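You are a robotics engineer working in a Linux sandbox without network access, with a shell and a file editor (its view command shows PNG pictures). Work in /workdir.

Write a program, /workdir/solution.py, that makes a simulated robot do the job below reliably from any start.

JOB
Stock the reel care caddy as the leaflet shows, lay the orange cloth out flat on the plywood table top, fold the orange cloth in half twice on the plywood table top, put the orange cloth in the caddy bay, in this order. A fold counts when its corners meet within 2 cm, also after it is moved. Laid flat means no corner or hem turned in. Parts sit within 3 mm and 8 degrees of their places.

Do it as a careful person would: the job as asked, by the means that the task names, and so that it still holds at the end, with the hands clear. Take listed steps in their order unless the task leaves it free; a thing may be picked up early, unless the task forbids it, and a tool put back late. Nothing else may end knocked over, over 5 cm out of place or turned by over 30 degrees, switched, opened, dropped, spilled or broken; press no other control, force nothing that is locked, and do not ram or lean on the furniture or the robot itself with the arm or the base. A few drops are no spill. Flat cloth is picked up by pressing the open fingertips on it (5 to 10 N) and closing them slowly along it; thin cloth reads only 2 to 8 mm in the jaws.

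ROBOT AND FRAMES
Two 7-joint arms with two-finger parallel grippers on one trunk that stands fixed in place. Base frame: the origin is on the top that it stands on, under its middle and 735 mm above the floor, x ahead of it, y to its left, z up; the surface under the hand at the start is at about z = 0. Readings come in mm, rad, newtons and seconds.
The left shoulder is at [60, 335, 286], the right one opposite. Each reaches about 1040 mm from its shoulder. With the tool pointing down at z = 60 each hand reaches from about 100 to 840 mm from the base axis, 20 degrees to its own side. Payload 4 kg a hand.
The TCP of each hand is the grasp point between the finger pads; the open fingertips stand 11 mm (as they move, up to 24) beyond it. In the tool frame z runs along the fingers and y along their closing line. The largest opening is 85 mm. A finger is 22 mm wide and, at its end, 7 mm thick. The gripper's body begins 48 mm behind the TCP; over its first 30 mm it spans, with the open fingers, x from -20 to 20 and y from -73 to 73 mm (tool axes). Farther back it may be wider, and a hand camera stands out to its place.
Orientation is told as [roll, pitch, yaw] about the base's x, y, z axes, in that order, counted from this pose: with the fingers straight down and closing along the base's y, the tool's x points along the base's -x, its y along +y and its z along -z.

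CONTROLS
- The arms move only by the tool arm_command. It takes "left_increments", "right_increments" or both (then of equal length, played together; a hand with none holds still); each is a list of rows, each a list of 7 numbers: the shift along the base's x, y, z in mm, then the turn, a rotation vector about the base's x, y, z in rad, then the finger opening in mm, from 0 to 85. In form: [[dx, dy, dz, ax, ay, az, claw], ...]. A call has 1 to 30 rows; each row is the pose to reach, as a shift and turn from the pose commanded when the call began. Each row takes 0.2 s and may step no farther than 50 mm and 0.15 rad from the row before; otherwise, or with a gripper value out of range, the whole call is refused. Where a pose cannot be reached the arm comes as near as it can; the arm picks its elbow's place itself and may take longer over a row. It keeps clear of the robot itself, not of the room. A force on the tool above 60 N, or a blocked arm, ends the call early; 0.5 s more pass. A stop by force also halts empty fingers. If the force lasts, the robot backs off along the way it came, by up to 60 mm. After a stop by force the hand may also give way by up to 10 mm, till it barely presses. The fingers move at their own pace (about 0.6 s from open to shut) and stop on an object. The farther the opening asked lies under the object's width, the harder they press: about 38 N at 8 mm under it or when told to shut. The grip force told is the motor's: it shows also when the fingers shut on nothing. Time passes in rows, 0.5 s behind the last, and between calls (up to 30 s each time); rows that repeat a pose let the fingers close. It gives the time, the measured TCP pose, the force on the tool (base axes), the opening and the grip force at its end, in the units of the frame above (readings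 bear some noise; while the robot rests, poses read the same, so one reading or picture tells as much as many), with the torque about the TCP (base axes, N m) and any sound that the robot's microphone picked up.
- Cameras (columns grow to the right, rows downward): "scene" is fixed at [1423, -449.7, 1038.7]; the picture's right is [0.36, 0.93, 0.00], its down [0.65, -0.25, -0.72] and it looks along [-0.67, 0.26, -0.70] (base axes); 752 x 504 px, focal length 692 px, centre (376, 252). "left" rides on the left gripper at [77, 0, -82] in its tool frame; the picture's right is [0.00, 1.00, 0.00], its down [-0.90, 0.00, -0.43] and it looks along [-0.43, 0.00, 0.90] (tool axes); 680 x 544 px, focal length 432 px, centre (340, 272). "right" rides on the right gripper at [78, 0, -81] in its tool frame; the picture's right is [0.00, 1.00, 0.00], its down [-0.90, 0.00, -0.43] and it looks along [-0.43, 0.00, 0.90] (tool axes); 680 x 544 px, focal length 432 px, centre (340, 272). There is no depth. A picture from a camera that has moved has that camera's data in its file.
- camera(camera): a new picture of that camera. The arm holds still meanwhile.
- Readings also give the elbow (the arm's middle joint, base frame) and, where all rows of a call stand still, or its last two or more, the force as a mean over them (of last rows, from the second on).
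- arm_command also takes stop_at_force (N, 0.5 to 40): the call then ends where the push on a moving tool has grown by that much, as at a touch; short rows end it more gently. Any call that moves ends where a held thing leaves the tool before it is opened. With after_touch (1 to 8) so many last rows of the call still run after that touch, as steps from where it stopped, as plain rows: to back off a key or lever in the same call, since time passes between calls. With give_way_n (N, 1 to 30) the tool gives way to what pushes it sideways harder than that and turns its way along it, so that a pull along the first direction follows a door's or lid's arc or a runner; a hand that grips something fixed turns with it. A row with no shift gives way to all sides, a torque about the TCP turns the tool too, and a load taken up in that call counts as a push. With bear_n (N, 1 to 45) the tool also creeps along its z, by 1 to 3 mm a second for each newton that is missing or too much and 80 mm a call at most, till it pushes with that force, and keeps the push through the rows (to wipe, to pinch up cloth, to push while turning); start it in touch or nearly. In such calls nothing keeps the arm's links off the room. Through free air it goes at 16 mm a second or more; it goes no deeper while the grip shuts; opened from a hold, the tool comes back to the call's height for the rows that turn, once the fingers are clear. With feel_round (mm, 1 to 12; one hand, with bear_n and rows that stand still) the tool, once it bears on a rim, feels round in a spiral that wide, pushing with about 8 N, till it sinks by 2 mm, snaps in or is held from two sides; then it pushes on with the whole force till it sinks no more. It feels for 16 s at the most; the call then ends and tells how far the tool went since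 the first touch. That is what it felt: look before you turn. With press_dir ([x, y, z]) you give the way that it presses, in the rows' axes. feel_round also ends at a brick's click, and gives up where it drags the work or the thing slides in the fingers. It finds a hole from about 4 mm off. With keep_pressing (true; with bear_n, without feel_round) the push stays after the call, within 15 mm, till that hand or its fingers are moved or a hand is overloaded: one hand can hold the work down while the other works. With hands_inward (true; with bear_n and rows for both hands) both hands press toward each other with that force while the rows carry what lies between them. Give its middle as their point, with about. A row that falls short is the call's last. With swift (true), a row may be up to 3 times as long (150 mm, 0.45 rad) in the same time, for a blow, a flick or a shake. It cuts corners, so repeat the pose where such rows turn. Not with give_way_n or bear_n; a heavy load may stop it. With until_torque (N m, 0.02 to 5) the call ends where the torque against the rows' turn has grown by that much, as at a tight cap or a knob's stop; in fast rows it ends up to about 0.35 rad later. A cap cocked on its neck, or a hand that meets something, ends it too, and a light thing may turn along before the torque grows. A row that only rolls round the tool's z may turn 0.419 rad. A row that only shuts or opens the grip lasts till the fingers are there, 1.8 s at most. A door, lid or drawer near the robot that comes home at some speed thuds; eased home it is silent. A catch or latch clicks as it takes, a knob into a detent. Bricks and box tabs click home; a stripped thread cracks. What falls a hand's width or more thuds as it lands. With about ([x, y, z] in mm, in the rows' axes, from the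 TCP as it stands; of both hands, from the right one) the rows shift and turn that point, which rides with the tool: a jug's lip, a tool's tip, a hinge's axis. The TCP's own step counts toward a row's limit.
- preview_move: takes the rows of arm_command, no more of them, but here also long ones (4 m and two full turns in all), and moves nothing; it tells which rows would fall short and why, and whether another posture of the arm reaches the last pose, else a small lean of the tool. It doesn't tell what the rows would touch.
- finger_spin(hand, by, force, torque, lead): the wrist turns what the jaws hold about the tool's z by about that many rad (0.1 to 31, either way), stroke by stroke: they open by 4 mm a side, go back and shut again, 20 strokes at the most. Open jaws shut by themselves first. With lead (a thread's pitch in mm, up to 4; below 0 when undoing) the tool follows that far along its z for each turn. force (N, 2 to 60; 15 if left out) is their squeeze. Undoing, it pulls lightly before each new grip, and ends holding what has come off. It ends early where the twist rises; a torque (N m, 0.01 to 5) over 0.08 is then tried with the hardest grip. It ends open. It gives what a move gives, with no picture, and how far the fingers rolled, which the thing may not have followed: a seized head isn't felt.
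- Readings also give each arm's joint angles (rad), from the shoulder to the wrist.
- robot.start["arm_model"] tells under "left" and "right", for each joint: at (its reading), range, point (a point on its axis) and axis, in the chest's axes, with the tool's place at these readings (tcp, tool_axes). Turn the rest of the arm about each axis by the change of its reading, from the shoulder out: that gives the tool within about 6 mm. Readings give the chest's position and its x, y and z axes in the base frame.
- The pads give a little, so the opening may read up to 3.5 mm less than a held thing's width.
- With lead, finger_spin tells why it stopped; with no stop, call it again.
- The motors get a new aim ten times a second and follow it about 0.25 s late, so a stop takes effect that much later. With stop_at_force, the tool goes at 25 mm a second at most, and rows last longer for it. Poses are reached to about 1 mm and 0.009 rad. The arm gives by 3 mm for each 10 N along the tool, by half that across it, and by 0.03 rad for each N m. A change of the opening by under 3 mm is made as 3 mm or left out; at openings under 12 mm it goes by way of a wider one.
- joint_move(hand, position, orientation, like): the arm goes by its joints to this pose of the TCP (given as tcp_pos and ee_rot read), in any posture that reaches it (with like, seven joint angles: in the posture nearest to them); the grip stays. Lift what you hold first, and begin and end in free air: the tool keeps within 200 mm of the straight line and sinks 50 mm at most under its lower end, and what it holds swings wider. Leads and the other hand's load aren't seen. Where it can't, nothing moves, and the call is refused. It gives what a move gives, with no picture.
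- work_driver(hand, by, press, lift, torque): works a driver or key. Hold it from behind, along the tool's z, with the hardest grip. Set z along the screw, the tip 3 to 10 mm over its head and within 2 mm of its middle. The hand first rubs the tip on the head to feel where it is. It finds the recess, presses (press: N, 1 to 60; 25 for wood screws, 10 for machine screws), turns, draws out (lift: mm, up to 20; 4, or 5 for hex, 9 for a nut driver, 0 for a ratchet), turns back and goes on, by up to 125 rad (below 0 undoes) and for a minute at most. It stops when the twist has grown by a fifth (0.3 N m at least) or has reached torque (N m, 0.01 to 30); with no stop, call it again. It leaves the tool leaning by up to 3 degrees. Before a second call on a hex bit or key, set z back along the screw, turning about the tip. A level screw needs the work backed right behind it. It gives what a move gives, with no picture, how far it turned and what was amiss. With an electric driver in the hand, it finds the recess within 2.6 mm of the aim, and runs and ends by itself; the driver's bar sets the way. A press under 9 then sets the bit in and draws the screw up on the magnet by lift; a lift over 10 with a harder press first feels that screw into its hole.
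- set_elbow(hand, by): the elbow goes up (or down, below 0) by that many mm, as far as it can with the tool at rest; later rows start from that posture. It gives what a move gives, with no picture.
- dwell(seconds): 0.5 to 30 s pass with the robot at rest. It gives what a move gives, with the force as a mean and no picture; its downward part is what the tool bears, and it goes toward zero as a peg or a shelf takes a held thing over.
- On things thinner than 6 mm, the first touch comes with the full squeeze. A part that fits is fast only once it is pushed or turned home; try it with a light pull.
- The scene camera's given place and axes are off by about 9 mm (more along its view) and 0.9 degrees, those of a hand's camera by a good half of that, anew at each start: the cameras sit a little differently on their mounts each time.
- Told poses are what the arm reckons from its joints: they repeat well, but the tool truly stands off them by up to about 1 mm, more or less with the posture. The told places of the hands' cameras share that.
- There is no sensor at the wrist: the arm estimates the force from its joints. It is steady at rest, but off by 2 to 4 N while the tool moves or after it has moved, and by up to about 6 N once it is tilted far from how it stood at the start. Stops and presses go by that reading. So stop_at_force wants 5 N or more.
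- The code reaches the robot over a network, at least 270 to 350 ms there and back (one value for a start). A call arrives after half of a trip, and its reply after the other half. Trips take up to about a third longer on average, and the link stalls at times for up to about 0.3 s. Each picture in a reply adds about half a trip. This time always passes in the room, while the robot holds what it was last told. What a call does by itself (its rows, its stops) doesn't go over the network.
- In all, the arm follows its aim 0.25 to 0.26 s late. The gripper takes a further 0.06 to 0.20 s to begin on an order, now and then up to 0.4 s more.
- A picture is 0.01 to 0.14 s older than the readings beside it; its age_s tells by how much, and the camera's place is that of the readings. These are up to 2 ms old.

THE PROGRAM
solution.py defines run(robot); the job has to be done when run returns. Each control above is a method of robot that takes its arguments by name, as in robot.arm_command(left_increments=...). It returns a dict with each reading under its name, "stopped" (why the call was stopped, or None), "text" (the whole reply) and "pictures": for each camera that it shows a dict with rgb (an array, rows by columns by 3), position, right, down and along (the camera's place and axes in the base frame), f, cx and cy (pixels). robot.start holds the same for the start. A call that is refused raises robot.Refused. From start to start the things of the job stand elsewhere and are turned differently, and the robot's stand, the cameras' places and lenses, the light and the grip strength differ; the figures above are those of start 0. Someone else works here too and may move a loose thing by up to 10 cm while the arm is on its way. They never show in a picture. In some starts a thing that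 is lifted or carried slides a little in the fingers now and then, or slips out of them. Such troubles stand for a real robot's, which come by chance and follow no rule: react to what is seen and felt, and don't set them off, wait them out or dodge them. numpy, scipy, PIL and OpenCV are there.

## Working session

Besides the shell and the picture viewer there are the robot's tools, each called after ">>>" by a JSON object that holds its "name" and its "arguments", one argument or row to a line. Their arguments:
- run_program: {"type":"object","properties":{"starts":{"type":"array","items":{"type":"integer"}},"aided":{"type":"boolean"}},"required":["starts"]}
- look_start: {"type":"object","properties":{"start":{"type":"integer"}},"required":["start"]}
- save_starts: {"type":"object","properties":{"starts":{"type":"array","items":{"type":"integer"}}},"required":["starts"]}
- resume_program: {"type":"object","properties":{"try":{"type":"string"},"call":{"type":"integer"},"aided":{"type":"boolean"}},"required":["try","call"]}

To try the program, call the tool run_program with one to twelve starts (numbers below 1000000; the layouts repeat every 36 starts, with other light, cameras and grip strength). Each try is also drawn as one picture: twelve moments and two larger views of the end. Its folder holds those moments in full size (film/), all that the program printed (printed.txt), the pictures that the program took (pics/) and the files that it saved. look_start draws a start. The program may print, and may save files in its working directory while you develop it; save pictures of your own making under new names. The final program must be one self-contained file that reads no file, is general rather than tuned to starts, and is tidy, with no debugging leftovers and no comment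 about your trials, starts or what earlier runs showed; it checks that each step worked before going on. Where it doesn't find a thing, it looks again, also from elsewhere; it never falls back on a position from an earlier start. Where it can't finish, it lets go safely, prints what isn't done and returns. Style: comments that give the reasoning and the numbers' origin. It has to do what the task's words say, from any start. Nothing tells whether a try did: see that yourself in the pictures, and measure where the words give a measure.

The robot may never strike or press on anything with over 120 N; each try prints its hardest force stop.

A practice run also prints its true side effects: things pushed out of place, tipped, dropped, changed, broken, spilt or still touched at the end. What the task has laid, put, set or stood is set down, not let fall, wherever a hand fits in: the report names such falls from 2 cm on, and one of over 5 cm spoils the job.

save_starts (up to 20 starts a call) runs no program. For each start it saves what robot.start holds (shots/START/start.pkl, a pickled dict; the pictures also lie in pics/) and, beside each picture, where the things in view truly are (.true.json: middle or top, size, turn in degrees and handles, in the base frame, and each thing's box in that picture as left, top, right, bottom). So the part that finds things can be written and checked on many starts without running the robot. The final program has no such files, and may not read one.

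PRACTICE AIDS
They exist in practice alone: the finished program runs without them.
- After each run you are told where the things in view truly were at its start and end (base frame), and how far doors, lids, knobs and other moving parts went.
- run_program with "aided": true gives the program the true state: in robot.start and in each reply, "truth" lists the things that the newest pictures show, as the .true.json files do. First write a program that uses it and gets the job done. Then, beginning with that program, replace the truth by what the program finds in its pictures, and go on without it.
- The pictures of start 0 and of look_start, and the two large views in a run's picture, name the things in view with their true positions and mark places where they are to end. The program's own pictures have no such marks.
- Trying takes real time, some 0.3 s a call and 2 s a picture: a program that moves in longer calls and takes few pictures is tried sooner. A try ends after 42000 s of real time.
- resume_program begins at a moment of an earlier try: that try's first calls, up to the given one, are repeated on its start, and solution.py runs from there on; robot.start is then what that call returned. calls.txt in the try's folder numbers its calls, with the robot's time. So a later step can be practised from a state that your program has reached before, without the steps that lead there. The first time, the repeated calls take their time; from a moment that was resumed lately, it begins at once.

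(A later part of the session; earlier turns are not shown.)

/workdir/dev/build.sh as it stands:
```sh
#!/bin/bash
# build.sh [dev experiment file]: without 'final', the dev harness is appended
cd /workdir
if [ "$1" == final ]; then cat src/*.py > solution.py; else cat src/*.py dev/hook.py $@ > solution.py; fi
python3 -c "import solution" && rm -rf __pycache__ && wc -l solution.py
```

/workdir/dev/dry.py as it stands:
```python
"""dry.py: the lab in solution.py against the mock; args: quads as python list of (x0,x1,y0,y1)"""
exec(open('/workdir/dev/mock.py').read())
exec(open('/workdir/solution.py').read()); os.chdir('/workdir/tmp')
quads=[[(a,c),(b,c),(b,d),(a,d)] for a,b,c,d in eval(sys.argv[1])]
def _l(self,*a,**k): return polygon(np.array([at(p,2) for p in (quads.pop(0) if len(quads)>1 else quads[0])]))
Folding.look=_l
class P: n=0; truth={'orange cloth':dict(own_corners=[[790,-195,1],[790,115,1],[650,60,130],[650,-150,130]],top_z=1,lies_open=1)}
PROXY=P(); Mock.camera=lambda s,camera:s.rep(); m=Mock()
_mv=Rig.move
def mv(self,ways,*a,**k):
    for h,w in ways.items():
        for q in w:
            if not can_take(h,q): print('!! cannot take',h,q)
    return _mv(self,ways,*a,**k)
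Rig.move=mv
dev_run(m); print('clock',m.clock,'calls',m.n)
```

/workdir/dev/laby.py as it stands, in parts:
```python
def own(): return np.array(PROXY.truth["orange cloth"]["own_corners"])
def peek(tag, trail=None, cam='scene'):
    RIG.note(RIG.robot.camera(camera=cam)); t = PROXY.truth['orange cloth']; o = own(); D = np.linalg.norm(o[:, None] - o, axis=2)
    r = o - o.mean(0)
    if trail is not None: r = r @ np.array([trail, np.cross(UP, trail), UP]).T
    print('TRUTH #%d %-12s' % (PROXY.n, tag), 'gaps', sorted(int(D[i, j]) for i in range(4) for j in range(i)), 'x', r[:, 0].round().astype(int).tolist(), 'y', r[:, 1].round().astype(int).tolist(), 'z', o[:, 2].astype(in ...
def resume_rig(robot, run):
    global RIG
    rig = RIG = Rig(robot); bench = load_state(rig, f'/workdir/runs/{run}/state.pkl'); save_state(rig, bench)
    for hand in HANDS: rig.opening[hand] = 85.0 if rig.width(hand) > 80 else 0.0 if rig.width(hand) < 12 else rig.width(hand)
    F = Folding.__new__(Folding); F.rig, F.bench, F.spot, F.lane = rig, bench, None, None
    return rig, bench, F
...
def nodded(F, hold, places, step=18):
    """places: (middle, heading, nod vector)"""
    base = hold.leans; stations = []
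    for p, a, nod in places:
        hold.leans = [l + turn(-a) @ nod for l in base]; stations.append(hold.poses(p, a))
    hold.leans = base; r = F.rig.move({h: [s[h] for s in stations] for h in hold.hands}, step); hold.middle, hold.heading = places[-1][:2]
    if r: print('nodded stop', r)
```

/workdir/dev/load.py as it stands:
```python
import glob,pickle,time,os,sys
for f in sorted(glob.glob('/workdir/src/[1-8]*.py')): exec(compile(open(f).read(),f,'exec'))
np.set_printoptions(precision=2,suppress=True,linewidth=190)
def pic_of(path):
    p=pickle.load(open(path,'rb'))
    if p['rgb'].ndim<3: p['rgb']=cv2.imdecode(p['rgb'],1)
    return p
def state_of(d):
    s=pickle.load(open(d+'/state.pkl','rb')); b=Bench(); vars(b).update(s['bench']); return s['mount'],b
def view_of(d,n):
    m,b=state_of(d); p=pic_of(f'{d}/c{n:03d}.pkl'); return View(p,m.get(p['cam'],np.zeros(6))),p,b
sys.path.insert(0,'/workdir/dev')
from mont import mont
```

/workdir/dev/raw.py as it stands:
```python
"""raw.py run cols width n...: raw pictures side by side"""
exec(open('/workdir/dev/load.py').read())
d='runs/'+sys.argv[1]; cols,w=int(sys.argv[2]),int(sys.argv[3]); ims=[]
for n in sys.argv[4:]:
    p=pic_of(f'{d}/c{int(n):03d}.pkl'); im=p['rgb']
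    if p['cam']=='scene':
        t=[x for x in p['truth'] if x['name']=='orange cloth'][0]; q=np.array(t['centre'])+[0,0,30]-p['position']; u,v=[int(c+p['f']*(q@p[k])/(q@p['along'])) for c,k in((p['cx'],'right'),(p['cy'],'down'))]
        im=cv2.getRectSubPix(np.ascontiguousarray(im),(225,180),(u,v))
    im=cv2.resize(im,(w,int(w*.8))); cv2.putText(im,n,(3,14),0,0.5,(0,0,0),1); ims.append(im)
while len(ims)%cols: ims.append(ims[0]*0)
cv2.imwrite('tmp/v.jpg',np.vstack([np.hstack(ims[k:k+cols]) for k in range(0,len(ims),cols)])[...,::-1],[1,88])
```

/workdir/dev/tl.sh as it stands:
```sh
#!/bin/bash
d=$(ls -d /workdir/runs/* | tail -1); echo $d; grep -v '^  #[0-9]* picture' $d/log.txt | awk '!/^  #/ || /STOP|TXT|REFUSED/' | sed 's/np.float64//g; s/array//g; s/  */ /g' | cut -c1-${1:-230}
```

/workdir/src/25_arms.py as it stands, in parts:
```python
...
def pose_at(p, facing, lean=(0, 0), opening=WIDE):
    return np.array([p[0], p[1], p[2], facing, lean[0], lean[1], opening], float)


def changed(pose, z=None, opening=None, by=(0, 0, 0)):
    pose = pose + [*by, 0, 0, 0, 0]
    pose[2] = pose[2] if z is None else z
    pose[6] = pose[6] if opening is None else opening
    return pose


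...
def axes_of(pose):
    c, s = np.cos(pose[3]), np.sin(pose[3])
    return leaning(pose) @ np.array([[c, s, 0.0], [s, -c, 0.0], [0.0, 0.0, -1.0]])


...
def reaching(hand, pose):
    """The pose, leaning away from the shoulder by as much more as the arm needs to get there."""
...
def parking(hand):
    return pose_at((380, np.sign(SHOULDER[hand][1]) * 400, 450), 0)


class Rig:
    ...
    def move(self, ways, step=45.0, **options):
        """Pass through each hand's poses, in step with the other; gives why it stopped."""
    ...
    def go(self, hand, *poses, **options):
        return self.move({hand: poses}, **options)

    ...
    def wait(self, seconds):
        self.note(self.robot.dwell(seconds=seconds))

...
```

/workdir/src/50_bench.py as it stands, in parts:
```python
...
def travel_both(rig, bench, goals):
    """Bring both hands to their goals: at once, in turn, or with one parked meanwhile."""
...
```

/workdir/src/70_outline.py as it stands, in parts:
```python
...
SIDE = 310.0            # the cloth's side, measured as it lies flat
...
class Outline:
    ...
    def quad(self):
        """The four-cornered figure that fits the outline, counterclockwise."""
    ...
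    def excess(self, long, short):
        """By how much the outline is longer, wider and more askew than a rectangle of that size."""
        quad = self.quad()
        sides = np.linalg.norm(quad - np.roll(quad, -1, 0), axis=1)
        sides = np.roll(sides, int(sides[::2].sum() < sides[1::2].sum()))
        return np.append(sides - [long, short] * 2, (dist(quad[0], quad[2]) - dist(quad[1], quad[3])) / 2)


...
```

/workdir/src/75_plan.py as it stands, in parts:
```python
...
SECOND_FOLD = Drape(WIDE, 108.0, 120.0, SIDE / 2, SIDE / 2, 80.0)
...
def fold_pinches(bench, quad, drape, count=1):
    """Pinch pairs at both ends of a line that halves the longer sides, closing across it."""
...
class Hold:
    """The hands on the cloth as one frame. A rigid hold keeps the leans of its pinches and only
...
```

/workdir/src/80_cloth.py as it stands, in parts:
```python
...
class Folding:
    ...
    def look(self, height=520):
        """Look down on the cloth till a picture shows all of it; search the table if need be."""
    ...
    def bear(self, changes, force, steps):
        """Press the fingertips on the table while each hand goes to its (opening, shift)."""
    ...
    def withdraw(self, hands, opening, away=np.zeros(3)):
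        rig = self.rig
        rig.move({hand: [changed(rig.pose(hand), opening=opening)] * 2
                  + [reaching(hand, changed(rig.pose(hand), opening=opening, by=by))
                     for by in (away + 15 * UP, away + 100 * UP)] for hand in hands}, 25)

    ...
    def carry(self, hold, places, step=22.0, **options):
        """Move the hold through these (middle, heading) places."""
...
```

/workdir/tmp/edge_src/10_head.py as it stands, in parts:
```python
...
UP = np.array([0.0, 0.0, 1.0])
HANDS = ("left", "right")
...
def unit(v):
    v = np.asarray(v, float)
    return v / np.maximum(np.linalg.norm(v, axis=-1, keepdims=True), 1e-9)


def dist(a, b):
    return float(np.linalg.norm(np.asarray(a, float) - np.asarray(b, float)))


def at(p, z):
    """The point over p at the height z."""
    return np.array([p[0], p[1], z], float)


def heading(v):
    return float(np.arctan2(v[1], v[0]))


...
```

```bash
cd /workdir; cat src/50_bench.py
```

```text
# --------------------------------------------------------------------------- the bench

# The hand as balls in the tool frame (x, y, z, radius): knuckles, body, camera, wrist.
HAND_BALLS = np.array([[0, 0, -8, 16], [0, 38, -50, 28], [0, -38, -50, 28], [-12, 0, -100, 45],
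                       [75, 0, -97, 32], [55, 22, -152, 35], [55, -22, -152, 35],
                       [0, 0, -160, 48], [0, 0, -230, 52], [0, 0, -310, 66]], float)
UPPER_ARM, FOREARM = 421.0, 314.0
LEAFLET_HEIGHT, LEAFLET_SLOPE = 265.0, np.radians(60)
TALLEST = 95.0          # top of the tallest container in the caddy
WALLS = np.array([at(-CADDY_HALF, 0), at(CADDY_HALF, RACK_Z)])
RACK = np.array([[HOLE_U[0] - 20, HOLE_V - 20, 0], [HOLE_U[-1] + 8, HOLE_V + 20, TALLEST]])
CELL = 5.0
TWIST = 2.65            # of the camera from the far side; the last joint allows 3.05


def forearm_of(hand, wrist):
    """From the wrist to the elbow, with the elbow up."""
    span, along = min(dist(wrist, SHOULDER[hand]), LONGEST), unit(wrist - SHOULDER[hand])
    back = (span ** 2 + FOREARM ** 2 - UPPER_ARM ** 2) / (2 * span)
    return unit(UP - along * along[2]) * np.sqrt(max(FOREARM ** 2 - back ** 2, 0)) - along * back


def can_take(hand, pose):
    """Whether the pose is in reach, with the last two joints well off their stops."""
    fingers = axes_of(pose)[:, 2]
    wrist = pose[:3] - WRIST_BACK * fingers
    return bool(SHORTEST <= dist(wrist, SHOULDER[hand]) <= LONGEST + 1
                and np.hypot(*(wrist - SHOULDER[hand])[:2]) > 160
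                and np.hypot(*wrist[:2]) > 150                         # off the trunk
                and unit(forearm_of(hand, wrist)) @ fingers < 0.25     # a bend under 105 degrees
                and abs(wrap(pose[3] - heading(outward(hand, pose)))) < TWIST)


def arm_balls(hand, pose):
    """Centres and radii of balls that enclose the hand and the forearm, out to the elbow."""
    centres = pose[:3] + HAND_BALLS[:, :3] @ axes_of(pose).T
    forearm = centres[-1] + np.outer([0.25, 0.5, 0.75, 1], forearm_of(hand, centres[-1]))
    return np.vstack([centres, forearm]), np.append(HAND_BALLS[:, 3], [55.0] * 4)


def gap_between(poses):
    """The least distance between the two arms at these poses."""
    def whole_arm(hand):
        centres, radii = arm_balls(hand, poses[hand])
        upper = centres[-1] + np.outer([0.2, 0.4, 0.6, 0.8, 1], SHOULDER[hand] - centres[-1])
        return np.vstack([centres, upper]), np.append(radii, [65.0] * 5)

    (a, ra), (b, rb) = map(whole_arm, HANDS)
    return (np.linalg.norm(a[:, None] - b, axis=2) - ra[:, None] - rb).min()


def outside_box(points, low, high):
    return np.linalg.norm(np.maximum(np.maximum(low - points, points - high), 0), axis=-1)


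class Bench:
    """What the pictures have shown of the table: caddy, leaflet and the free top."""

    def __init__(self):
        self.caddy = {}       # by hand: each arm's reckoning is about 1 mm off the other's
        self.white = {}       # by hand: the labels' colour in that camera
        self.cells = grid((500, -100), (750, 850), CELL, 0)
        self.top = np.zeros(self.cells.shape[:2], bool)
        self.room = None      # distance of each cell from the border of the free top
        self.leaflet = None   # its two ends in u and its foot in v

    def frame(self):
        return np.mean(list(self.caddy.values()), 0)

    def add_view(self, hand, view):
        """Plywood and cloth are warmer than the labels; the floor and the leaflet are not."""
        pixels = view.project(self.cells)
        tones = cv2.GaussianBlur(view.sample(view.tones(self.white[hand]), pixels), (0, 0), 1)
        warm = (tones[..., 0] + tones[..., 1] > 0.13) & (tones[..., 2] > -1.3) & view.sees(pixels)
        warm = cv2.morphologyEx(warm.astype(np.uint8), cv2.MORPH_OPEN, np.ones((5, 5), np.uint8))
        labels = cv2.connectedComponents(warm, connectivity=4)[1]
        self.top |= (labels == np.bincount(labels[warm > 0], minlength=1).argmax()) & (warm > 0)
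        local = from_base(self.frame(), self.cells)[..., :2]
        caddy = (np.abs(local) < CADDY_HALF).all(-1)
        free = binary_fill_holes(self.top | caddy) & ~caddy
        self.room = CELL * (distance_transform_edt(free) - distance_transform_edt(~free))
        # The leaflet is what covers the top behind the rack; its ends are sought from outside.
        def first_covered(u, v):
            line = np.column_stack(np.broadcast_arrays(u, v, 0))
            return line[(self.room_at(to_base(self.frame(), line)) < 0).argmax()]

        foot = min(first_covered(u, np.arange(150, 400, CELL))[1] for u in (-80, -40, 0, 40))
        ends = [first_covered(side * np.arange(400, 0, -CELL), foot + 60)[0] for side in (-1, 1)]
        self.leaflet = (*ends, foot - 15)   # it may stand a little askew

    def shift_caddy(self, hand, pose):
        change = pose - self.caddy[hand]
        self.caddy = {hand: old + change for hand, old in self.caddy.items()}

    def check_caddy(self, hand, view):
        """Correct the caddy's pose by a few mm from a close view; False if it isn't there."""
        share, pose, _ = fit_rack(view, self.caddy[hand])
        if share > 0.1:
            self.shift_caddy(hand, pose)
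        return share > 0.1

    def follow_caddy(self, hand, view):
        """Find the caddy anew in a view from above: it stands loose, and someone may move it."""
        for half, spread in ((180, 0.05), (300, 0.6)):
            share, pose, _ = refind_rack(view, self.caddy[hand], half, spread)
            if share > 0.4:
                self.shift_caddy(hand, pose)
                return True
        return False

    def room_at(self, points):
        """How far these points lie inside the free top; below zero outside it."""
        index = (np.asarray(points)[..., 1::-1] - self.cells[0, 0, 1::-1]) / CELL
        room = map_coordinates(self.room, index.reshape(-1, 2).T, order=1, mode="nearest")
        return room.reshape(index.shape[:-1])

    def cloth_room(self, points):
        """The same for the cloth, which also keeps off the robot's feet."""
        feet = [np.linalg.norm((points - foot)[..., :2], axis=-1) for foot in SHOULDER.values()]
        return np.minimum.reduce([self.room_at(points), points[..., 0] - 120, *np.subtract(feet, 130)])

    def off_caddy(self, points):
        return outside_box(from_base(self.frame(), points) * [1, 1, 0], *WALLS)

    def over_tall_things(self, points):
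        """Whether cloth that hangs at these points would brush the rack or the leaflet."""
        local = from_base(self.frame(), points) * [1, 1, 0]
        first, last, foot = self.leaflet
        return min(outside_box(local, *box).min()
                   for box in (RACK, ([first, foot, 0], [last, foot + 250, 0]))) < 10

    def clearance(self, hand, pose, tallest_in_bay=0.0):
        """How far the arm keeps off the caddy, what stands in it and the leaflet."""
        centres, radii = arm_balls(hand, pose)
        local = from_base(self.frame(), centres)
        u, v, z = local.T
        first, last, foot = self.leaflet or (-400, 400, CADDY_HALF[1])
        face = (foot - v) * np.sin(LEAFLET_SLOPE) + z * np.cos(LEAFLET_SLOPE)
        aside = np.maximum(first - u, u - last)
        front = np.maximum(face, z - LEAFLET_HEIGHT)
        leaflet = np.where((aside > 0) & (front > 0), np.hypot(aside, front),
                           np.maximum(aside, front))
        walls = outside_box(local, WALLS[0], at(WALLS[1], max(RACK_Z, tallest_in_bay)))
        return (np.minimum.reduce([leaflet, walls, outside_box(local, *RACK)]) - radii).min()


def route(bench, hand, start, goal, lowest):
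    """Up, across and down to the goal, crossing no lower than lowest and clear of the bench."""
    for z in np.arange(lowest, 451, 30):
        ends = [reaching(hand, changed(pose, z=max(pose[2], z))) for pose in (start, goal)]
        ends[0][3] = ends[1][3] + wrap(ends[0][3] - ends[1][3])
        if all(bench.clearance(hand, pose, TALLEST) > 15 for pose in np.linspace(*ends, 12)[1:-1]):
            break
    return [changed(ends[0], opening=start[6]), ends[1], goal]


def travel(rig, bench, hand, goal, lowest=130.0):
    return rig.go(hand, *route(bench, hand, rig.pose(hand), goal, lowest))


def travel_both(rig, bench, goals):
    """Bring both hands to their goals: at once, in turn, or with one parked meanwhile."""
    def ways(plan):
        now = {hand: rig.pose(hand) for hand in HANDS}
        for stage in plan:
            yield {hand: unwound(hand, [now[hand], *(route(bench, hand, now[hand], stage[hand], 130)
                                                     if hand in stage else [now[hand]] * 3)])
                   for hand in HANDS}
            now.update(stage)

    def gap(plan):
        return min(gap_between({hand: way[k] + t * (way[k + 1] - way[k]) for hand, way in stage.items()})
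                   for stage in ways(plan) for k in range(3) for t in (0.2, 0.4, 0.6, 0.8))

    in_turn = [[{hand: goals[hand]} for hand in order] for order in (HANDS, HANDS[::-1])]
    plans = [[goals], *in_turn, *([{hand: parking(hand) for hand in plan[1]}, *plan] for plan in in_turn)]
    for stage in list(ways(next((plan for plan in plans if gap(plan) > 5), max(plans[1:], key=gap)))):
        moving = {hand: way[1:] for hand, way in stage.items() if np.ptp(way, axis=0).max() > 0.01}
        if moving:
            rig.move(moving)
    return all(dist(rig.pose(hand)[:3], goals[hand][:3]) < 10 for hand in HANDS)


def park(rig, bench, hand):
    if dist(rig.pose(hand)[:3], parking(hand)[:3]) > 20:
        travel(rig, bench, hand, parking(hand))


def above(hand, p, turned=0.0):
    """Fingers down over the point, the camera turned by so much from the far side."""
    return reaching(hand, pose_at(p, heading(outward(hand, p)) + turned))


def find_caddy(rig, bench, hand):
    """Look over the table, spot by spot, till the rack shows; gives the caddy's rough pose."""
    for spot in ((400, -80), (400, 200), (400, -380), (700, 150), (700, -300)):
        pose = overlook(hand, spot, 560)
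        if pose is None:
            continue
        travel(rig, bench, hand, pose) if bench.caddy else rig.go(hand, pose)
        view = rig.look(hand)
        share, caddy, edges = fit_rack(
            view, find_rack(view, spot, 450, np.radians(np.arange(0, 360, 3)))[1], True)
        if share > 0.45:
            return caddy, (view, edges)
    raise Trouble("the caddy wasn't found")


def calibrate(rig, bench, hand):
    """Find the caddy, and from views of its rack the camera's true mount.

    Turning the hand tells the mount's shift from the caddy's, moving it tells their turns apart.
    """
    caddy, overview = find_caddy(rig, bench, hand)
    sightings = [overview]
    for u, z, turned in ((70, 260, -1.2), (0, 320, 0), (-70, 240, 1.2), (-60, 300, 0.6),
                         (60, 260, -0.6), (0, 250, 0)):
        rig.go(hand, above(hand, to_base(caddy, (u, 60, z)), turned))
        rig.wait(0.5)
        view = rig.look(hand)
        share, _, edges = refind_rack(view, caddy, 180, 0.05, True)
        if share > 0.45:
            sightings.append((view, edges))
        if len(sightings) >= 4:
            pose, mount, misfits = fit_mount(sightings, caddy)
            if max(misfits) < 0.5:   # pixels
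                rig.mount[hand], bench.caddy[hand] = mount, pose
                bench.white[hand] = label_white(overview[0].place(mount), pose)
                bench.add_view(hand, overview[0])
                return
            del sightings[int(np.argmax(misfits))]
    raise Trouble(f"the {hand} camera couldn't be calibrated on the caddy")


def nearer_hand(p):
    return min(HANDS, key=lambda hand: dist(p[:2], SHOULDER[hand][:2]))


def other(hand):
    return HANDS[hand == "left"]


def survey(rig):
    """Calibrate both cameras and map the table round the caddy."""
    bench = Bench()
    rig.move({hand: [changed(rig.pose(hand), z=450)] for hand in HANDS})
    for hand in HANDS:
        rig.unwind(hand)
    for hand in HANDS:
        calibrate(rig, bench, hand)
        for u, v in itertools.product((-400, 400), (-170, 170)):
            spot = to_base(bench.caddy[hand], (u, v, 0))
            pose = overlook(hand, spot, 600)
            if spot[0] > 250 and nearer_hand(spot) == hand and pose is not None:
                travel(rig, bench, hand, pose)
                bench.add_view(hand, rig.look(hand))
        park(rig, bench, hand)
    return bench
```

```bash
cd /workdir; cat >> dev/laby.py <<'EOF'
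def pinned(point, out, facing, opening, diff, side=np.zeros(3)):
    """Inner fingertip at the point; the outer one diff lower."""
    pose = pose_at(point, facing, -out * min(diff / (opening + 7), 0.08) + side, opening)
    x, y, z = axes_of(pose).T
    return changed(pose, by=-z * (24 - 13 * (max(opening - 10, 0) / 75) ** 2) + y * np.sign(y @ out) * (opening / 2 + 3.5))
def scoop(F, jobs, out, opening=60, diff=2.5, top=3.0, force=8, look=False):
    """jobs: hand -> (point of the hem, facing)"""
    rig = F.rig; inner = {h: at(p - out * (opening - 4 + 3.5), top) for h, (p, f) in jobs.items()}
    P = lambda h, w: pinned(inner[h], out, jobs[h][1], w, diff)
    hover = {h: reaching(h, changed(P(h, opening), by=70 * UP)) for h in jobs}
    print('travel', travel_both(rig, F.bench, {h: hover.get(h, parking(h)) for h in HANDS}), [P(h, opening) for h in jobs])
    for up, step in ((22, 45), (4, 8)): rig.move({h: [changed(P(h, opening), by=up * UP)] for h in jobs}, step)
    if look:
        for h in jobs: peek('before', -out, h)
    ws = [opening] * 8 + list(np.arange(opening - 5, 9, -6)) + [0, 0]
    rig.move({h: [changed(P(h, w), by=4 * UP) for w in ws] for h in jobs}, bear_n=force, press_dir=[0, 0, -1])
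    print('closed at', [rig.pose(h) - P(h, 0) for h in jobs])
    hold = Hold({h: rig.pose(h) for h in jobs})
    rig.move({h: [changed(rig.pose(h), by=10 * UP)] for h in jobs}); return hold
def unscoop(F, hands, out, opening=60, force=4):
    rig = F.rig
    rig.move({h: [changed(rig.pose(h), by=-6 * UP)] for h in hands}, 8)
    F.bear({h: (opening, out * opening / 2) for h in hands}, force, 8); F.withdraw(hands, opening)
EOF
cat > dev/l4.py <<'EOF'
def dev_run(robot):
    rig, bench, F = resume_rig(robot, '033_start6'); X, Y = np.eye(3)[:2]; F.spot = np.array([770., -10, 0])
    ol = F.look(360); peek('fold1', X); q = ol.quad(); a, b = sorted(sorted(q, key=lambda p: p[0])[:2], key=lambda p: -p[1]); print(q)
    along = unit(at(b - a, 0)); inward = np.cross(UP, along); out = -inward
    def outermost(p):
        near = ol.border[np.abs((ol.border - p) @ along) < 13]; return p + out * ((near - p) @ out).max()
    jobs = {'left': (outermost(a + along * 22), heading(-along)), 'right': (outermost(b - along * 22), heading(along))}; print(jobs)
    hold = scoop(F, jobs, out, look=True); peek('pinched', inward)
    for h in HANDS: peek('pinched', inward, h)
    m0, h0 = hold.middle, hold.heading; tip0 = min(own(), key=lambda p: dist(p, m0)); corner = min((a, b), key=lambda p: dist(p, tip0)); end = m0 + inward * 55
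    P = lambda s, z: (end + inward * s + UP * z, h0)
    F.carry(hold, [(at(m0, 40), h0), (m0 + inward * 30 + UP * 170, h0), P(-120, 288)]); rig.wait(0.5); peek('hang', inward)
    for h in HANDS: peek('hang', inward, h)
    F.carry(hold, [P(-110, 272), P(-45, 243), P(182, 95), P(150, 92)], step=20); peek('lower', inward)
    for h in HANDS: peek('lower', inward, h)
    o = own(); low = o[np.argsort(o[:, 2])[:2]]; print('low', low)
    end2 = at(low.mean(0), 0) + (m0 - at(corner, 0)) + inward * 3; print('end2', end2, end)
    F.carry(hold, [(end2 + inward * s + UP * z, h0) for s, z in ((95, 90), (65, 75), (33, 48), (9, 26), (0, 17))], step=18); peek('laid', inward)
    unscoop(F, HANDS, out); F.spot = end2 + inward * 30; peek('released', inward)
    ol = F.look(280); peek('fold2', inward); print(ol.excess(SIDE / 2, SIDE / 2), ol.quad())
EOF
dev/build.sh dev/laby.py dev/l4.py; python3 dev/dry.py "[(615,925,-88,68),(690,850,-88,68)]" 2>&1 | cut -c1-220 | tail -40
```

```text
2161 solution.py
TRUTH #0 fold1        gaps [195, 198, 210, 310, 318, 326] x [70, 70, -70, -70] y [-152, 158, 102, -108] z [1, 1, 130, 130] at [720.0, -42.0] top 1 open 1 w [85.0, 85.0]
[[615.  68.   2.]
 [615. -88.   2.]
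 [925. -88.   2.]
 [925.  68.   2.]]
{'left': (array([615.,  46.,   2.]), 1.5707963258012685), 'right': (array([615., -66.,   2.]), -1.5707963277885246)}
travel True [array([640.34,  46.  ,  19.96,   1.57,   0.04,  -0.  ,  60.  ]), array([640.34, -66.  ,  19.96,  -1.57,   0.04,  -0.  ,  60.  ])]
TRUTH #0 before       gaps [195, 198, 210, 310, 318, 326] x [70, 70, -70, -70] y [-152, 158, 102, -108] z [1, 1, 130, 130] at [720.0, -42.0] top 1 open 1 w [np.float64(60.0), np.float64(60.0)]
TRUTH #0 before       gaps [195, 198, 210, 310, 318, 326] x [70, 70, -70, -70] y [-152, 158, 102, -108] z [1, 1, 130, 130] at [720.0, -42.0] top 1 open 1 w [np.float64(60.0), np.float64(60.0)]
closed at [array([ 0.,  0.,  4.,  0.,  0., -0.,  0.]), array([0., 0., 4., 0., 0., 0., 0.])]
TRUTH #0 pinched      gaps [195, 198, 210, 310, 318, 326] x [70, 70, -70, -70] y [-152, 158, 102, -108] z [1, 1, 130, 130] at [720.0, -42.0] top 1 open 1 w [3, 3]
TRUTH #0 pinched      gaps [195, 198, 210, 310, 318, 326] x [70, 70, -70, -70] y [-152, 158, 102, -108] z [1, 1, 130, 130] at [720.0, -42.0] top 1 open 1 w [3, 3]
TRUTH #0 pinched      gaps [195, 198, 210, 310, 318, 326] x [70, 70, -70, -70] y [-152, 158, 102, -108] z [1, 1, 130, 130] at [720.0, -42.0] top 1 open 1 w [3, 3]
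TRUTH #0 hang         gaps [195, 198, 210, 310, 318, 326] x [70, 70, -70, -70] y [-152, 158, 102, -108] z [1, 1, 130, 130] at [720.0, -42.0] top 1 open 1 w [3, 3]
TRUTH #0 hang         gaps [195, 198, 210, 310, 318, 326] x [70, 70, -70, -70] y [-152, 158, 102, -108] z [1, 1, 130, 130] at [720.0, -42.0] top 1 open 1 w [3, 3]
TRUTH #0 hang         gaps [195, 198, 210, 310, 318, 326] x [70, 70, -70, -70] y [-152, 158, 102, -108] z [1, 1, 130, 130] at [720.0, -42.0] top 1 open 1 w [3, 3]
TRUTH #0 lower        gaps [195, 198, 210, 310, 318, 326] x [70, 70, -70, -70] y [-152, 158, 102, -108] z [1, 1, 130, 130] at [720.0, -42.0] top 1 open 1 w [3, 3]
TRUTH #0 lower        gaps [195, 198, 210, 310, 318, 326] x [70, 70, -70, -70] y [-152, 158, 102, -108] z [1, 1, 130, 130] at [720.0, -42.0] top 1 open 1 w [3, 3]
TRUTH #0 lower        gaps [195, 198, 210, 310, 318, 326] x [70, 70, -70, -70] y [-152, 158, 102, -108] z [1, 1, 130, 130] at [720.0, -42.0] top 1 open 1 w [3, 3]
low [[ 790 -195    1]
 [ 790  115    1]]
end2 [ 849.01 -118.      0.  ] [726.01 -10.     0.  ]
TRUTH #0 laid         gaps [195, 198, 210, 310, 318, 326] x [70, 70, -70, -70] y [-152, 158, 102, -108] z [1, 1, 130, 130] at [720.0, -42.0] top 1 open 1 w [3, 3]
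TRUTH #0 released     gaps [195, 198, 210, 310, 318, 326] x [70, 70, -70, -70] y [-152, 158, 102, -108] z [1, 1, 130, 130] at [720.0, -42.0] top 1 open 1 w [np.float64(60.0), np.float64(60.0)]
TRUTH #0 fold2        gaps [195, 198, 210, 310, 318, 326] x [70, 70, -70, -70] y [-152, 158, 102, -108] z [1, 1, 130, 130] at [720.0, -42.0] top 1 open 1 w [np.float64(60.0), np.float64(60.0)]
[ 5.  1.  5.  1. -0.] [[690.  68.   2.]
 [690. -88.   2.]
 [850. -88.   2.]
 [850.  68.   2.]]
clock 40.5 calls 12
```

>>> {"name": "resume_program", "arguments": {
  "try": "036_start6",
  "call": 93,
  "aided": true
}}

```text
start 6: the program ran to its end; ended at 324 s after 37 calls; force stops 0; side effects: none; picture: runs/038_start6/film.png
truly, at the start (base frame, mm): grease jar middle [515.0, -77.0, 32.0], turned 42.0 degrees; polish jar middle [375.0, -77.0, 36.0], turned -42.0 degrees; cleaner bottle middle [445.0, -80.0, 52.0], turned 0.0 degrees; reel oil bottle middle [540.0, 8.0, 49.0], turned 57.0 degrees; swab tube middle [413.0, 6.0, 49.0], turned -19.0 degrees; wax stick middle [350.0, 3.0, 40.0], turned -57.0 degrees; graphite tube middle [477.0, 10.0, 46.0], turned 19.0 degrees; orange cloth middle [926.0, 34.0, 25.0], its own corners [[885.0, -52.0, 20.0], [950.0, -12.0, 3.0], [981.0, -16.0, 15.0], [807.0, 85.0, 1.0]], 24% lying open; plywood table top top [445.0, -2.0, 0.0], turned 0.0 degrees; caddy bay top [445.0, -28.0, 8.0], turned 0.0 degrees; caddy leaflet middle [471.0, 262.0, 133.0], turned -5.0 degrees; reel care caddy middle [445.0, -2.0, 14.0], turned 0.0 degrees
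truly, at the end (base frame, mm): grease jar middle [515.0, -77.0, 32.0], turned 42.0 degrees; polish jar middle [375.0, -77.0, 36.0], turned -42.0 degrees; cleaner bottle middle [445.0, -80.0, 52.0], turned 0.0 degrees; reel oil bottle middle [540.0, 8.0, 49.0], turned 57.0 degrees; swab tube middle [413.0, 6.0, 49.0], turned -19.0 degrees; wax stick middle [350.0, 3.0, 40.0], turned -57.0 degrees; graphite tube middle [477.0, 10.0, 46.0], turned 19.0 degrees; orange cloth middle [755.0, -22.0, 7.0], its own corners [[702.0, -92.0, 5.0], [676.0, -106.0, 1.0], [652.0, -74.0, 1.0], [710.0, -91.0, 4.0]], 28% lying open; plywood table top top [445.0, -2.0, 0.0], turned 0.0 degrees; caddy bay top [445.0, -28.0, 8.0], turned 0.0 degrees; caddy leaflet middle [471.0, 262.0, 133.0], turned -5.0 degrees
```

```bash
cd /workdir; dev/tl.sh
```

```text
/workdir/runs/038_start6
TRUTH #5 fold1 gaps [2, 8, 299, 301, 305, 307] x [-151, 147, 153, -149] y [-23, 22, 24, -24] z [2, 6, 1, 1] at [791.0, -94.0] top 12.0 open 0.51 w [85.2, 85.2]
[[ 611.32 36.17 2. ]
 [ 640.31 -115.09 2. ]
 [ 945.4 -69.63 2. ]
 [ 924.74 86.93 2. ]]
{'left': (([614.71, 14.41, 2. ]), 1.7601502194595047), 'right': (([635.13, -93.68, 2. ]), -1.3814424341302884)}
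travel True [([639.6 , 19.18, 19.96, 1.76, 0.04, 0.01, 60. ]), ([660.02, -88.91, 19.96, -1.38, 0.04, 0.01, 60. ])]
TRUTH #10 before gaps [2, 8, 299, 301, 305, 307] x [-153, 149, 155, -151] y [6, -6, -5, 5] z [2, 6, 1, 1] at [791.0, -94.0] top 12.0 open 0.51 w [60.3, 60.3]
TRUTH #11 before gaps [2, 8, 299, 301, 305, 307] x [-153, 149, 155, -151] y [6, -6, -5, 5] z [2, 6, 1, 1] at [791.0, -94.0] top 12.0 open 0.51 w [60.3, 60.3]
closed at [([ 0.57, -1. , -1.54, -0. , 0. , -0.01, 0. ]), ([ 1.44, 1.5 , -0.44, 0.01, 0.01, 0. , 0. ])]
TRUTH #14 pinched gaps [8, 11, 250, 251, 256, 258] x [-127, 124, 130, -126] y [4, -4, -3, 3] z [19, 6, 1, 8] at [818.0, -86.0] top 34.0 open 0.43 w [6.0, 3.9]
TRUTH #15 pinched gaps [8, 10, 250, 251, 256, 258] x [-127, 124, 130, -126] y [4, -4, -3, 3] z [18, 6, 1, 8] at [818.0, -86.0] top 34.0 open 0.43 w [6.0, 3.9]
TRUTH #16 pinched gaps [8, 11, 250, 251, 256, 258] x [-127, 124, 130, -126] y [4, -4, -3, 3] z [19, 6, 1, 8] at [818.0, -86.0] top 34.0 open 0.43 w [6.0, 3.9]
TRUTH #19 hang gaps [10, 30, 268, 278, 287, 297] x [-7, 8, 6, -6] y [-6, -7, 18, -6] z [300, 22, 4, 290] at [637.0, -110.0] top 316.0 open 0.05 w [6.0, 3.9]
TRUTH #20 hang gaps [10, 30, 268, 278, 287, 297] x [-5, 5, 3, -4] y [-6, -7, 18, -6] z [300, 22, 4, 290] at [634.0, -110.0] top 316.0 open 0.05 w [6.0, 3.9]
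TRUTH #21 hang gaps [10, 30, 268, 278, 287, 297] x [-6, 6, 5, -5] y [-5, -7, 18, -6] z [300, 22, 4, 290] at [636.0, -110.0] top 316.0 open 0.05 w [6.0, 3.9]
TRUTH #23 lower gaps [11, 36, 195, 196, 216, 219] x [88, -80, -104, 95] y [-4, -9, 18, -4] z [100, 1, 2, 91] at [802.0, -80.0] top 114.0 open 0.34 w [4.8, 3.9]
TRUTH #24 lower gaps [11, 36, 195, 197, 217, 219] x [88, -80, -104, 95] y [-4, -9, 18, -4] z [101, 1, 2, 92] at [802.0, -80.0] top 114.0 open 0.34 w [4.8, 3.9]
TRUTH #25 lower gaps [11, 36, 195, 197, 217, 219] x [88, -80, -104, 95] y [-4, -9, 18, -4] z [101, 1, 2, 92] at [802.0, -80.0] top 114.0 open 0.34 w [4.8, 3.9]
low [[ 725. -104. 1.]
 [ 696. -82. 2.]]
end2 [754.16 -6.06 0. ] [735.04 -18.36 0. ]
TRUTH #27 laid gaps [11, 35, 51, 53, 74, 74] x [27, -17, -41, 31] y [0, -13, 13, 0] z [28, 1, 2, 17] at [739.0, -88.0] top 44.0 open 0.28 w [4.5, 3.9]
TRUTH #31 released gaps [8, 29, 37, 40, 53, 60] x [16, -12, -29, 25] y [-4, -13, 23, -5] z [5, 1, 1, 4] at [685.0, -91.0] top 30.0 open 0.28 w [60.0, 60.0]
TRUTH #37 fold2 gaps [8, 29, 37, 40, 53, 60] x [16, -12, -29, 25] y [-4, -13, 23, -5] z [5, 1, 1, 4] at [685.0, -91.0] top 30.0 open 0.28 w [85.2, 85.2]
[25.21 7.97 7.35 14.74 10.5 ] [[ 649.76 -104.5 2. ]
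 [ 829.96 -103.32 2. ]
 [ 836.95 59.5 2. ]
 [ 674.64 63.41 2. ]]
```

```bash
cd /workdir; python3 dev/raw.py 038_start6 4 400 11 14 16 19 21 23 24 25 27 31 36 37
```

```text
(no output)
```

View /workdir/tmp/v.jpg

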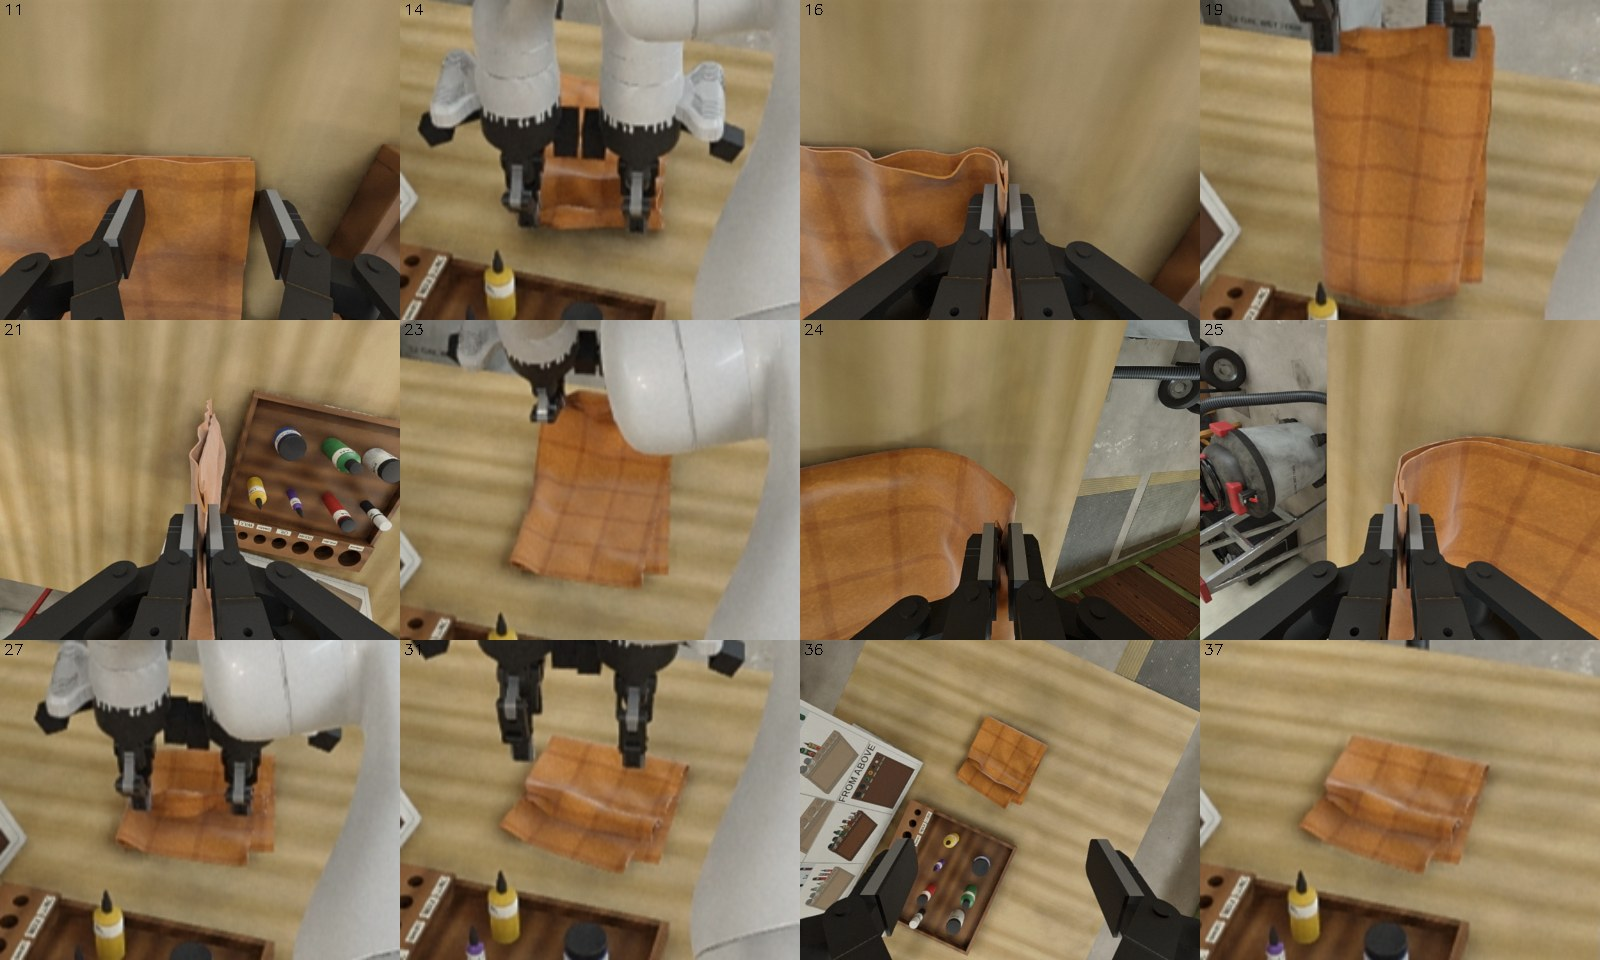

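```bash
cd /workdir; sed -n 92,97p runs/037_start6/calls.txt; cat > dev/l5.py <<'EOF'
def dev_run(robot):
    rig, bench, F = resume_rig(robot, '033_start6'); X, Y = np.eye(3)[:2]; F.spot = np.array([570., -255, 0])
    ol = F.look(360); peek('fold1', X); W = 58.0
    poses = fold_pinches(bench, ol.quad(), SECOND_FOLD._replace(opening=W, span=112), 2)[0][1]; print(poses, ol.quad())
    hover = {hand: reaching(hand, changed(pose, by=70 * UP)) for hand, pose in poses.items()}
    travel_both(rig, bench, hover)
    rig.move({'left': [changed(poses['left'], by=22 * UP)], 'right': [changed(poses['right'], by=40 * UP)]})
    rig.go('left', changed(poses['left'], by=7 * UP), step=8)
    F.bear({'left': (0, 0 * X)}, 8, 8); lp = rig.pose('left'); rig.go('left', changed(lp, by=14 * UP)); peek('left', X, 'right')
    rig.go('right', changed(poses['right'], by=7 * UP), step=10)
    F.bear({'right': (0, 0 * X)}, 8, 8); hold = Hold({'left': lp, 'right': rig.pose('right')}); rig.go('right', changed(rig.pose('right'), by=14 * UP)); peek('right', X, 'right'); peek('right', X, 'left')
    hd = -np.pi / 2
    F.carry(hold, [(at(hold.middle, z), hold.heading) for z in (40, 150)])
    end = np.array([540., -240, 0]); P = lambda s, z, nod=0: (end + X * s + UP * z, hd, X * nod)
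    nodded(F, hold, [P(200, 152)], 25); rig.wait(0.5); peek('hang', X); peek('hang', X, 'right')
    nodded(F, hold, [P(185, 135), P(135, 100), P(65, 45), P(35, 22)]); peek('landed', X)
    nodded(F, hold, [P(22, 22, 0.4), P(10, 20, 0.8)]); peek('nodded', X)
    rig.move({h: [changed(rig.pose(h), opening=24)] * 3 + [changed(rig.pose(h), opening=24, by=b) for b in (-40 * X + 22 * UP, -50 * X + 100 * UP)] for h in HANDS}, 15); peek('released', X)
    F.spot = end + 60 * X; ol = F.look(280); peek('fold2', X); print(ol.excess(SIDE / 2, SIDE / 2), ol.quad())
    a, b = sorted(sorted(ol.quad(), key=lambda p: p[0])[:2], key=lambda p: -p[1]); along = unit(at(b - a, 0)); inward = np.cross(UP, along)
    hold = scoop(F, {'right': ((a + b) / 2, heading(along))}, -inward, 64, 1.5, 6.0); peek('scooped', X, 'right'); peek('scooped', X)
    m = hold.middle; F.carry(hold, [(m + X * s + UP * z, hold.heading) for s, z in ((-15, 35), (-60, 65), (-150, 65))], 15); peek('dragged', X)
    F.carry(hold, [(m + X * s + UP * z, hold.heading) for s, z in ((-200, 35), (-220, 14))], 15); peek('down', X)
    F.withdraw(['right'], 50); peek('released', X)
EOF
dev/build.sh dev/laby.py dev/l5.py; python3 dev/dry.py "[(415,725,-333,-178),(520,680,-318,-162)]" 2>&1 | grep -v TRUTH | cut -c1-260 | tail -40
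```

```text
92 253.9 s arm_command
93 254.2 s camera
94 254.9 s camera
95 260.5 s arm_command
96 262.0 s arm_command
97 263.4 s arm_command
2165 solution.py
{'left': array([ 570.  , -200.96,   21.78,    1.57,   -0.  ,   -0.24,   58.  ]), 'right': array([ 570.  , -312.  ,   19.68,   -1.57,    0.  ,    0.  ,   58.  ])} [[ 415.  -177.5    2. ]
 [ 415.  -333.5    2. ]
 [ 725.  -333.5    2. ]
 [ 725.  -177.5    2. ]]
!! cannot take right [ 532.78 -296.5    36.72   -1.57    0.8     0.      0.  ]
!! cannot take right [ 532.78 -296.5    36.72   -1.57    0.8    -0.     24.  ]
!! cannot take right [ 532.78 -296.5    36.72   -1.57    0.8    -0.     24.  ]
!! cannot take right [ 532.78 -296.5    36.72   -1.57    0.8    -0.     24.  ]
!! cannot take right [ 492.78 -296.5    58.72   -1.57    0.8    -0.     24.  ]
!! cannot take right [ 482.78 -296.5   136.72   -1.57    0.8    -0.     24.  ]
[ 5.  1.  5.  1. -0.] [[ 520. -162.    2.]
 [ 520. -318.    2.]
 [ 680. -318.    2.]
 [ 680. -162.    2.]]
!! cannot take right [ 482.78 -296.5   136.72   -1.57    0.8    -0.     24.  ]
travel True [array([ 547.64, -240.  ,   22.51,   -1.57,    0.02,   -0.  ,   64.  ])]
closed at [array([ 0.,  0.,  4.,  0., -0.,  0.,  0.])]
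clock 60.4 calls 21
```

```bash
cd /workdir; sed -i 's/np.array(\[540., -240, 0\])/np.array([610., -240, 0])/' dev/l5.py; dev/build.sh dev/laby.py dev/l5.py; python3 dev/dry.py "[(415,725,-333,-178),(590,750,-318,-162)]" 2>&1 | grep -v TRUTH | cut -c1-260 | tail -40
```

```text
2165 solution.py
{'left': array([ 570.  , -200.96,   21.78,    1.57,   -0.  ,   -0.24,   58.  ]), 'right': array([ 570.  , -312.  ,   19.68,   -1.57,    0.  ,    0.  ,   58.  ])} [[ 415.  -177.5    2. ]
 [ 415.  -333.5    2. ]
 [ 725.  -333.5    2. ]
 [ 725.  -177.5    2. ]]
[ 5.  1.  5.  1. -0.] [[ 590. -162.    2.]
 [ 590. -318.    2.]
 [ 750. -318.    2.]
 [ 750. -162.    2.]]
travel True [array([ 617.64, -240.  ,   22.51,   -1.57,    0.02,   -0.  ,   64.  ])]
closed at [array([0., 0., 4., 0., 0., 0., 0.])]
clock 60.800000000000004 calls 21
```

>>> {"name": "resume_program", "arguments": {
  "try": "037_start6",
  "call": 94,
  "aided": true
}}

```text
start 6: the program ran to its end; ended at 347 s after 43 calls; force stops 0; side effects: none; picture: runs/039_start6/film.png
truly, at the start (base frame, mm): grease jar middle [515.0, -77.0, 32.0], turned 42.0 degrees; polish jar middle [375.0, -77.0, 36.0], turned -42.0 degrees; cleaner bottle middle [445.0, -80.0, 52.0], turned 0.0 degrees; reel oil bottle middle [540.0, 8.0, 49.0], turned 57.0 degrees; swab tube middle [413.0, 6.0, 49.0], turned -19.0 degrees; wax stick middle [350.0, 3.0, 40.0], turned -57.0 degrees; graphite tube middle [477.0, 10.0, 46.0], turned 19.0 degrees; orange cloth middle [926.0, 34.0, 25.0], its own corners [[885.0, -52.0, 20.0], [950.0, -12.0, 3.0], [981.0, -16.0, 15.0], [807.0, 85.0, 1.0]], 24% lying open; plywood table top top [445.0, -2.0, 0.0], turned 0.0 degrees; caddy bay top [445.0, -28.0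, 8.0], turned 0.0 degrees; caddy leaflet middle [471.0, 262.0, 133.0], turned -5.0 degrees; reel care caddy middle [445.0, -2.0, 14.0], turned 0.0 degrees
truly, at the end (base frame, mm): grease jar middle [515.0, -77.0, 32.0], turned 42.0 degrees; polish jar middle [375.0, -77.0, 36.0], turned -42.0 degrees; cleaner bottle middle [445.0, -80.0, 52.0], turned 0.0 degrees; reel oil bottle middle [540.0, 8.0, 49.0], turned 57.0 degrees; swab tube middle [413.0, 6.0, 49.0], turned -19.0 degrees; wax stick middle [350.0, 3.0, 40.0], turned -57.0 degrees; graphite tube middle [477.0, 10.0, 46.0], turned 19.0 degrees; orange cloth middle [462.0, -241.0, 9.0], its own corners [[534.0, -300.0, 1.0], [522.0, -313.0, 8.0], [541.0, -309.0, 3.0], [535.0, -281.0, 1.0]], 24% lying open; plywood table top top [445.0, -2.0, 0.0], turned 0.0 degrees; caddy bay top [445.0, -28.0, 8.0], turned 0.0 degrees; reel care caddy middle [445.0, -2.0, 14.0], turned 0.0 degrees; caddy leaflet middle [471.0, 262.0, 133.0], turned -5.0 degrees
```

```bash
cd /workdir; dev/tl.sh
```

```text
/workdir/runs/039_start6
TRUTH #5 fold1 gaps [2, 8, 305, 308, 312, 314] x [-155, 150, 157, -153] y [22, -21, -21, 21] z [2, 6, 1, 1] at [561.0, -332.0] top 13.0 open 0.51 w [85.2, 85.2]
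{'left': ([ 580.94, -201.46, 21.78, 1.44, -0.03, -0.24, 58. ]), 'right': ([ 566.1 , -311.57, 19.68, 4.58, 0. , 0. , 58. ])} [[ 408.17 -311.04 2. ]
 [ 718.28 -354.71 2. ]
 [ 739.15 -198.15 2. ]
 [ 428.99 -158.28 2. ]]
TRUTH #11 left gaps [7, 8, 289, 295, 296, 302] x [-143, 144, 150, -150] y [20, -20, -18, 18] z [3, 6, 1, 1] at [564.0, -308.0] top 34.0 open 0.43 w [3.9, 58.5]
TRUTH #15 right gaps [4, 17, 241, 245, 258, 262] x [-122, 115, 132, -126] y [24, -23, -23, 23] z [3, 7, 4, 1] at [554.0, -329.0] top 36.0 open 0.4 w [3.9, 3.9]
TRUTH #16 right gaps [4, 17, 241, 245, 258, 262] x [-122, 115, 132, -126] y [24, -23, -23, 23] z [3, 7, 4, 1] at [554.0, -329.0] top 36.0 open 0.4 w [3.9, 3.9]
TRUTH #20 hang gaps [19, 22, 32, 45, 47, 55] x [-23, 15, 17, -9] y [15, -12, -6, 4] z [16, 46, 24, 8] at [804.0, -311.0] top 176.0 open 0.08 w [3.9, 3.9]
TRUTH #21 hang gaps [19, 22, 32, 45, 48, 56] x [-23, 16, 17, -9] y [15, -12, -6, 4] z [16, 46, 24, 8] at [804.0, -311.0] top 176.0 open 0.08 w [3.9, 3.9]
TRUTH #23 landed gaps [16, 18, 24, 32, 33, 34] x [-14, -1, 16, -2] y [6, -14, -10, 18] z [1, 7, 2, 1] at [750.0, -314.0] top 47.0 open 0.22 w [3.9, 3.9]
TRUTH #25 nodded gaps [15, 20, 21, 22, 29, 35] x [-5, -9, 11, 4] y [6, -14, -10, 19] z [1, 7, 3, 1] at [736.0, -311.0] top 42.0 open 0.23 w [3.6, 3.9]
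TRUTH #27 released gaps [15, 20, 21, 22, 29, 35] x [-4, -10, 10, 4] y [6, -14, -10, 19] z [1, 7, 3, 1] at [736.0, -311.0] top 28.0 open 0.25 w [23.7, 24.0]
TRUTH #30 fold2 gaps [15, 20, 21, 22, 29, 35] x [-4, -10, 10, 4] y [6, -14, -10, 19] z [1, 7, 3, 1] at [736.0, -311.0] top 28.0 open 0.25 w [85.2, 85.2]
[ 19.94 3.92 -10.4 2.37 1.97] [[ 579.7 -310.84 2. ]
 [ 753.9 -326.89 2. ]
 [ 755.14 -167.97 2. ]
 [ 610.99 -156.6 2. ]]
travel True [([ 622.43, -239.22, 22.51, -1.77, 0.02, -0. , 64. ])]
closed at [([ 1.72, 1.57, -2.44, -0. , 0.01, 0. , 0. ])]
TRUTH #36 scooped gaps [12, 18, 19, 21, 27, 29] x [-7, -6, 11, 3] y [-1, -9, -8, 18] z [1, 10, 3, 1] at [740.0, -309.0] top 50.0 open 0.2 w [85.2, 6.0]
TRUTH #37 scooped gaps [12, 18, 19, 21, 27, 29] x [-7, -6, 11, 3] y [-1, -9, -8, 18] z [1, 10, 3, 1] at [740.0, -309.0] top 50.0 open 0.2 w [85.2, 6.0]
TRUTH #39 dragged gaps [16, 17, 19, 19, 31, 35] x [-3, -9, 10, 2] y [2, -12, -10, 20] z [1, 6, 1, 1] at [579.0, -296.0] top 105.0 open 0.17 w [85.2, 5.7]
TRUTH #41 down gaps [10, 18, 20, 20, 28, 35] x [1, -11, 8, 2] y [0, -12, -8, 20] z [1, 8, 3, 1] at [532.0, -300.0] top 55.0 open 0.2 w [85.2, 5.7]
TRUTH #43 released gaps [11, 19, 19, 20, 28, 35] x [1, -11, 8, 2] y [1, -12, -8, 20] z [1, 8, 3, 1] at [533.0, -301.0] top 39.0 open 0.24 w [85.2, 50.4]
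```

```bash
cd /workdir; python3 dev/raw.py 039_start6 4 400 11 15 16 20 21 23 27 29 30 37 39 43
```

```text
(no output)
```

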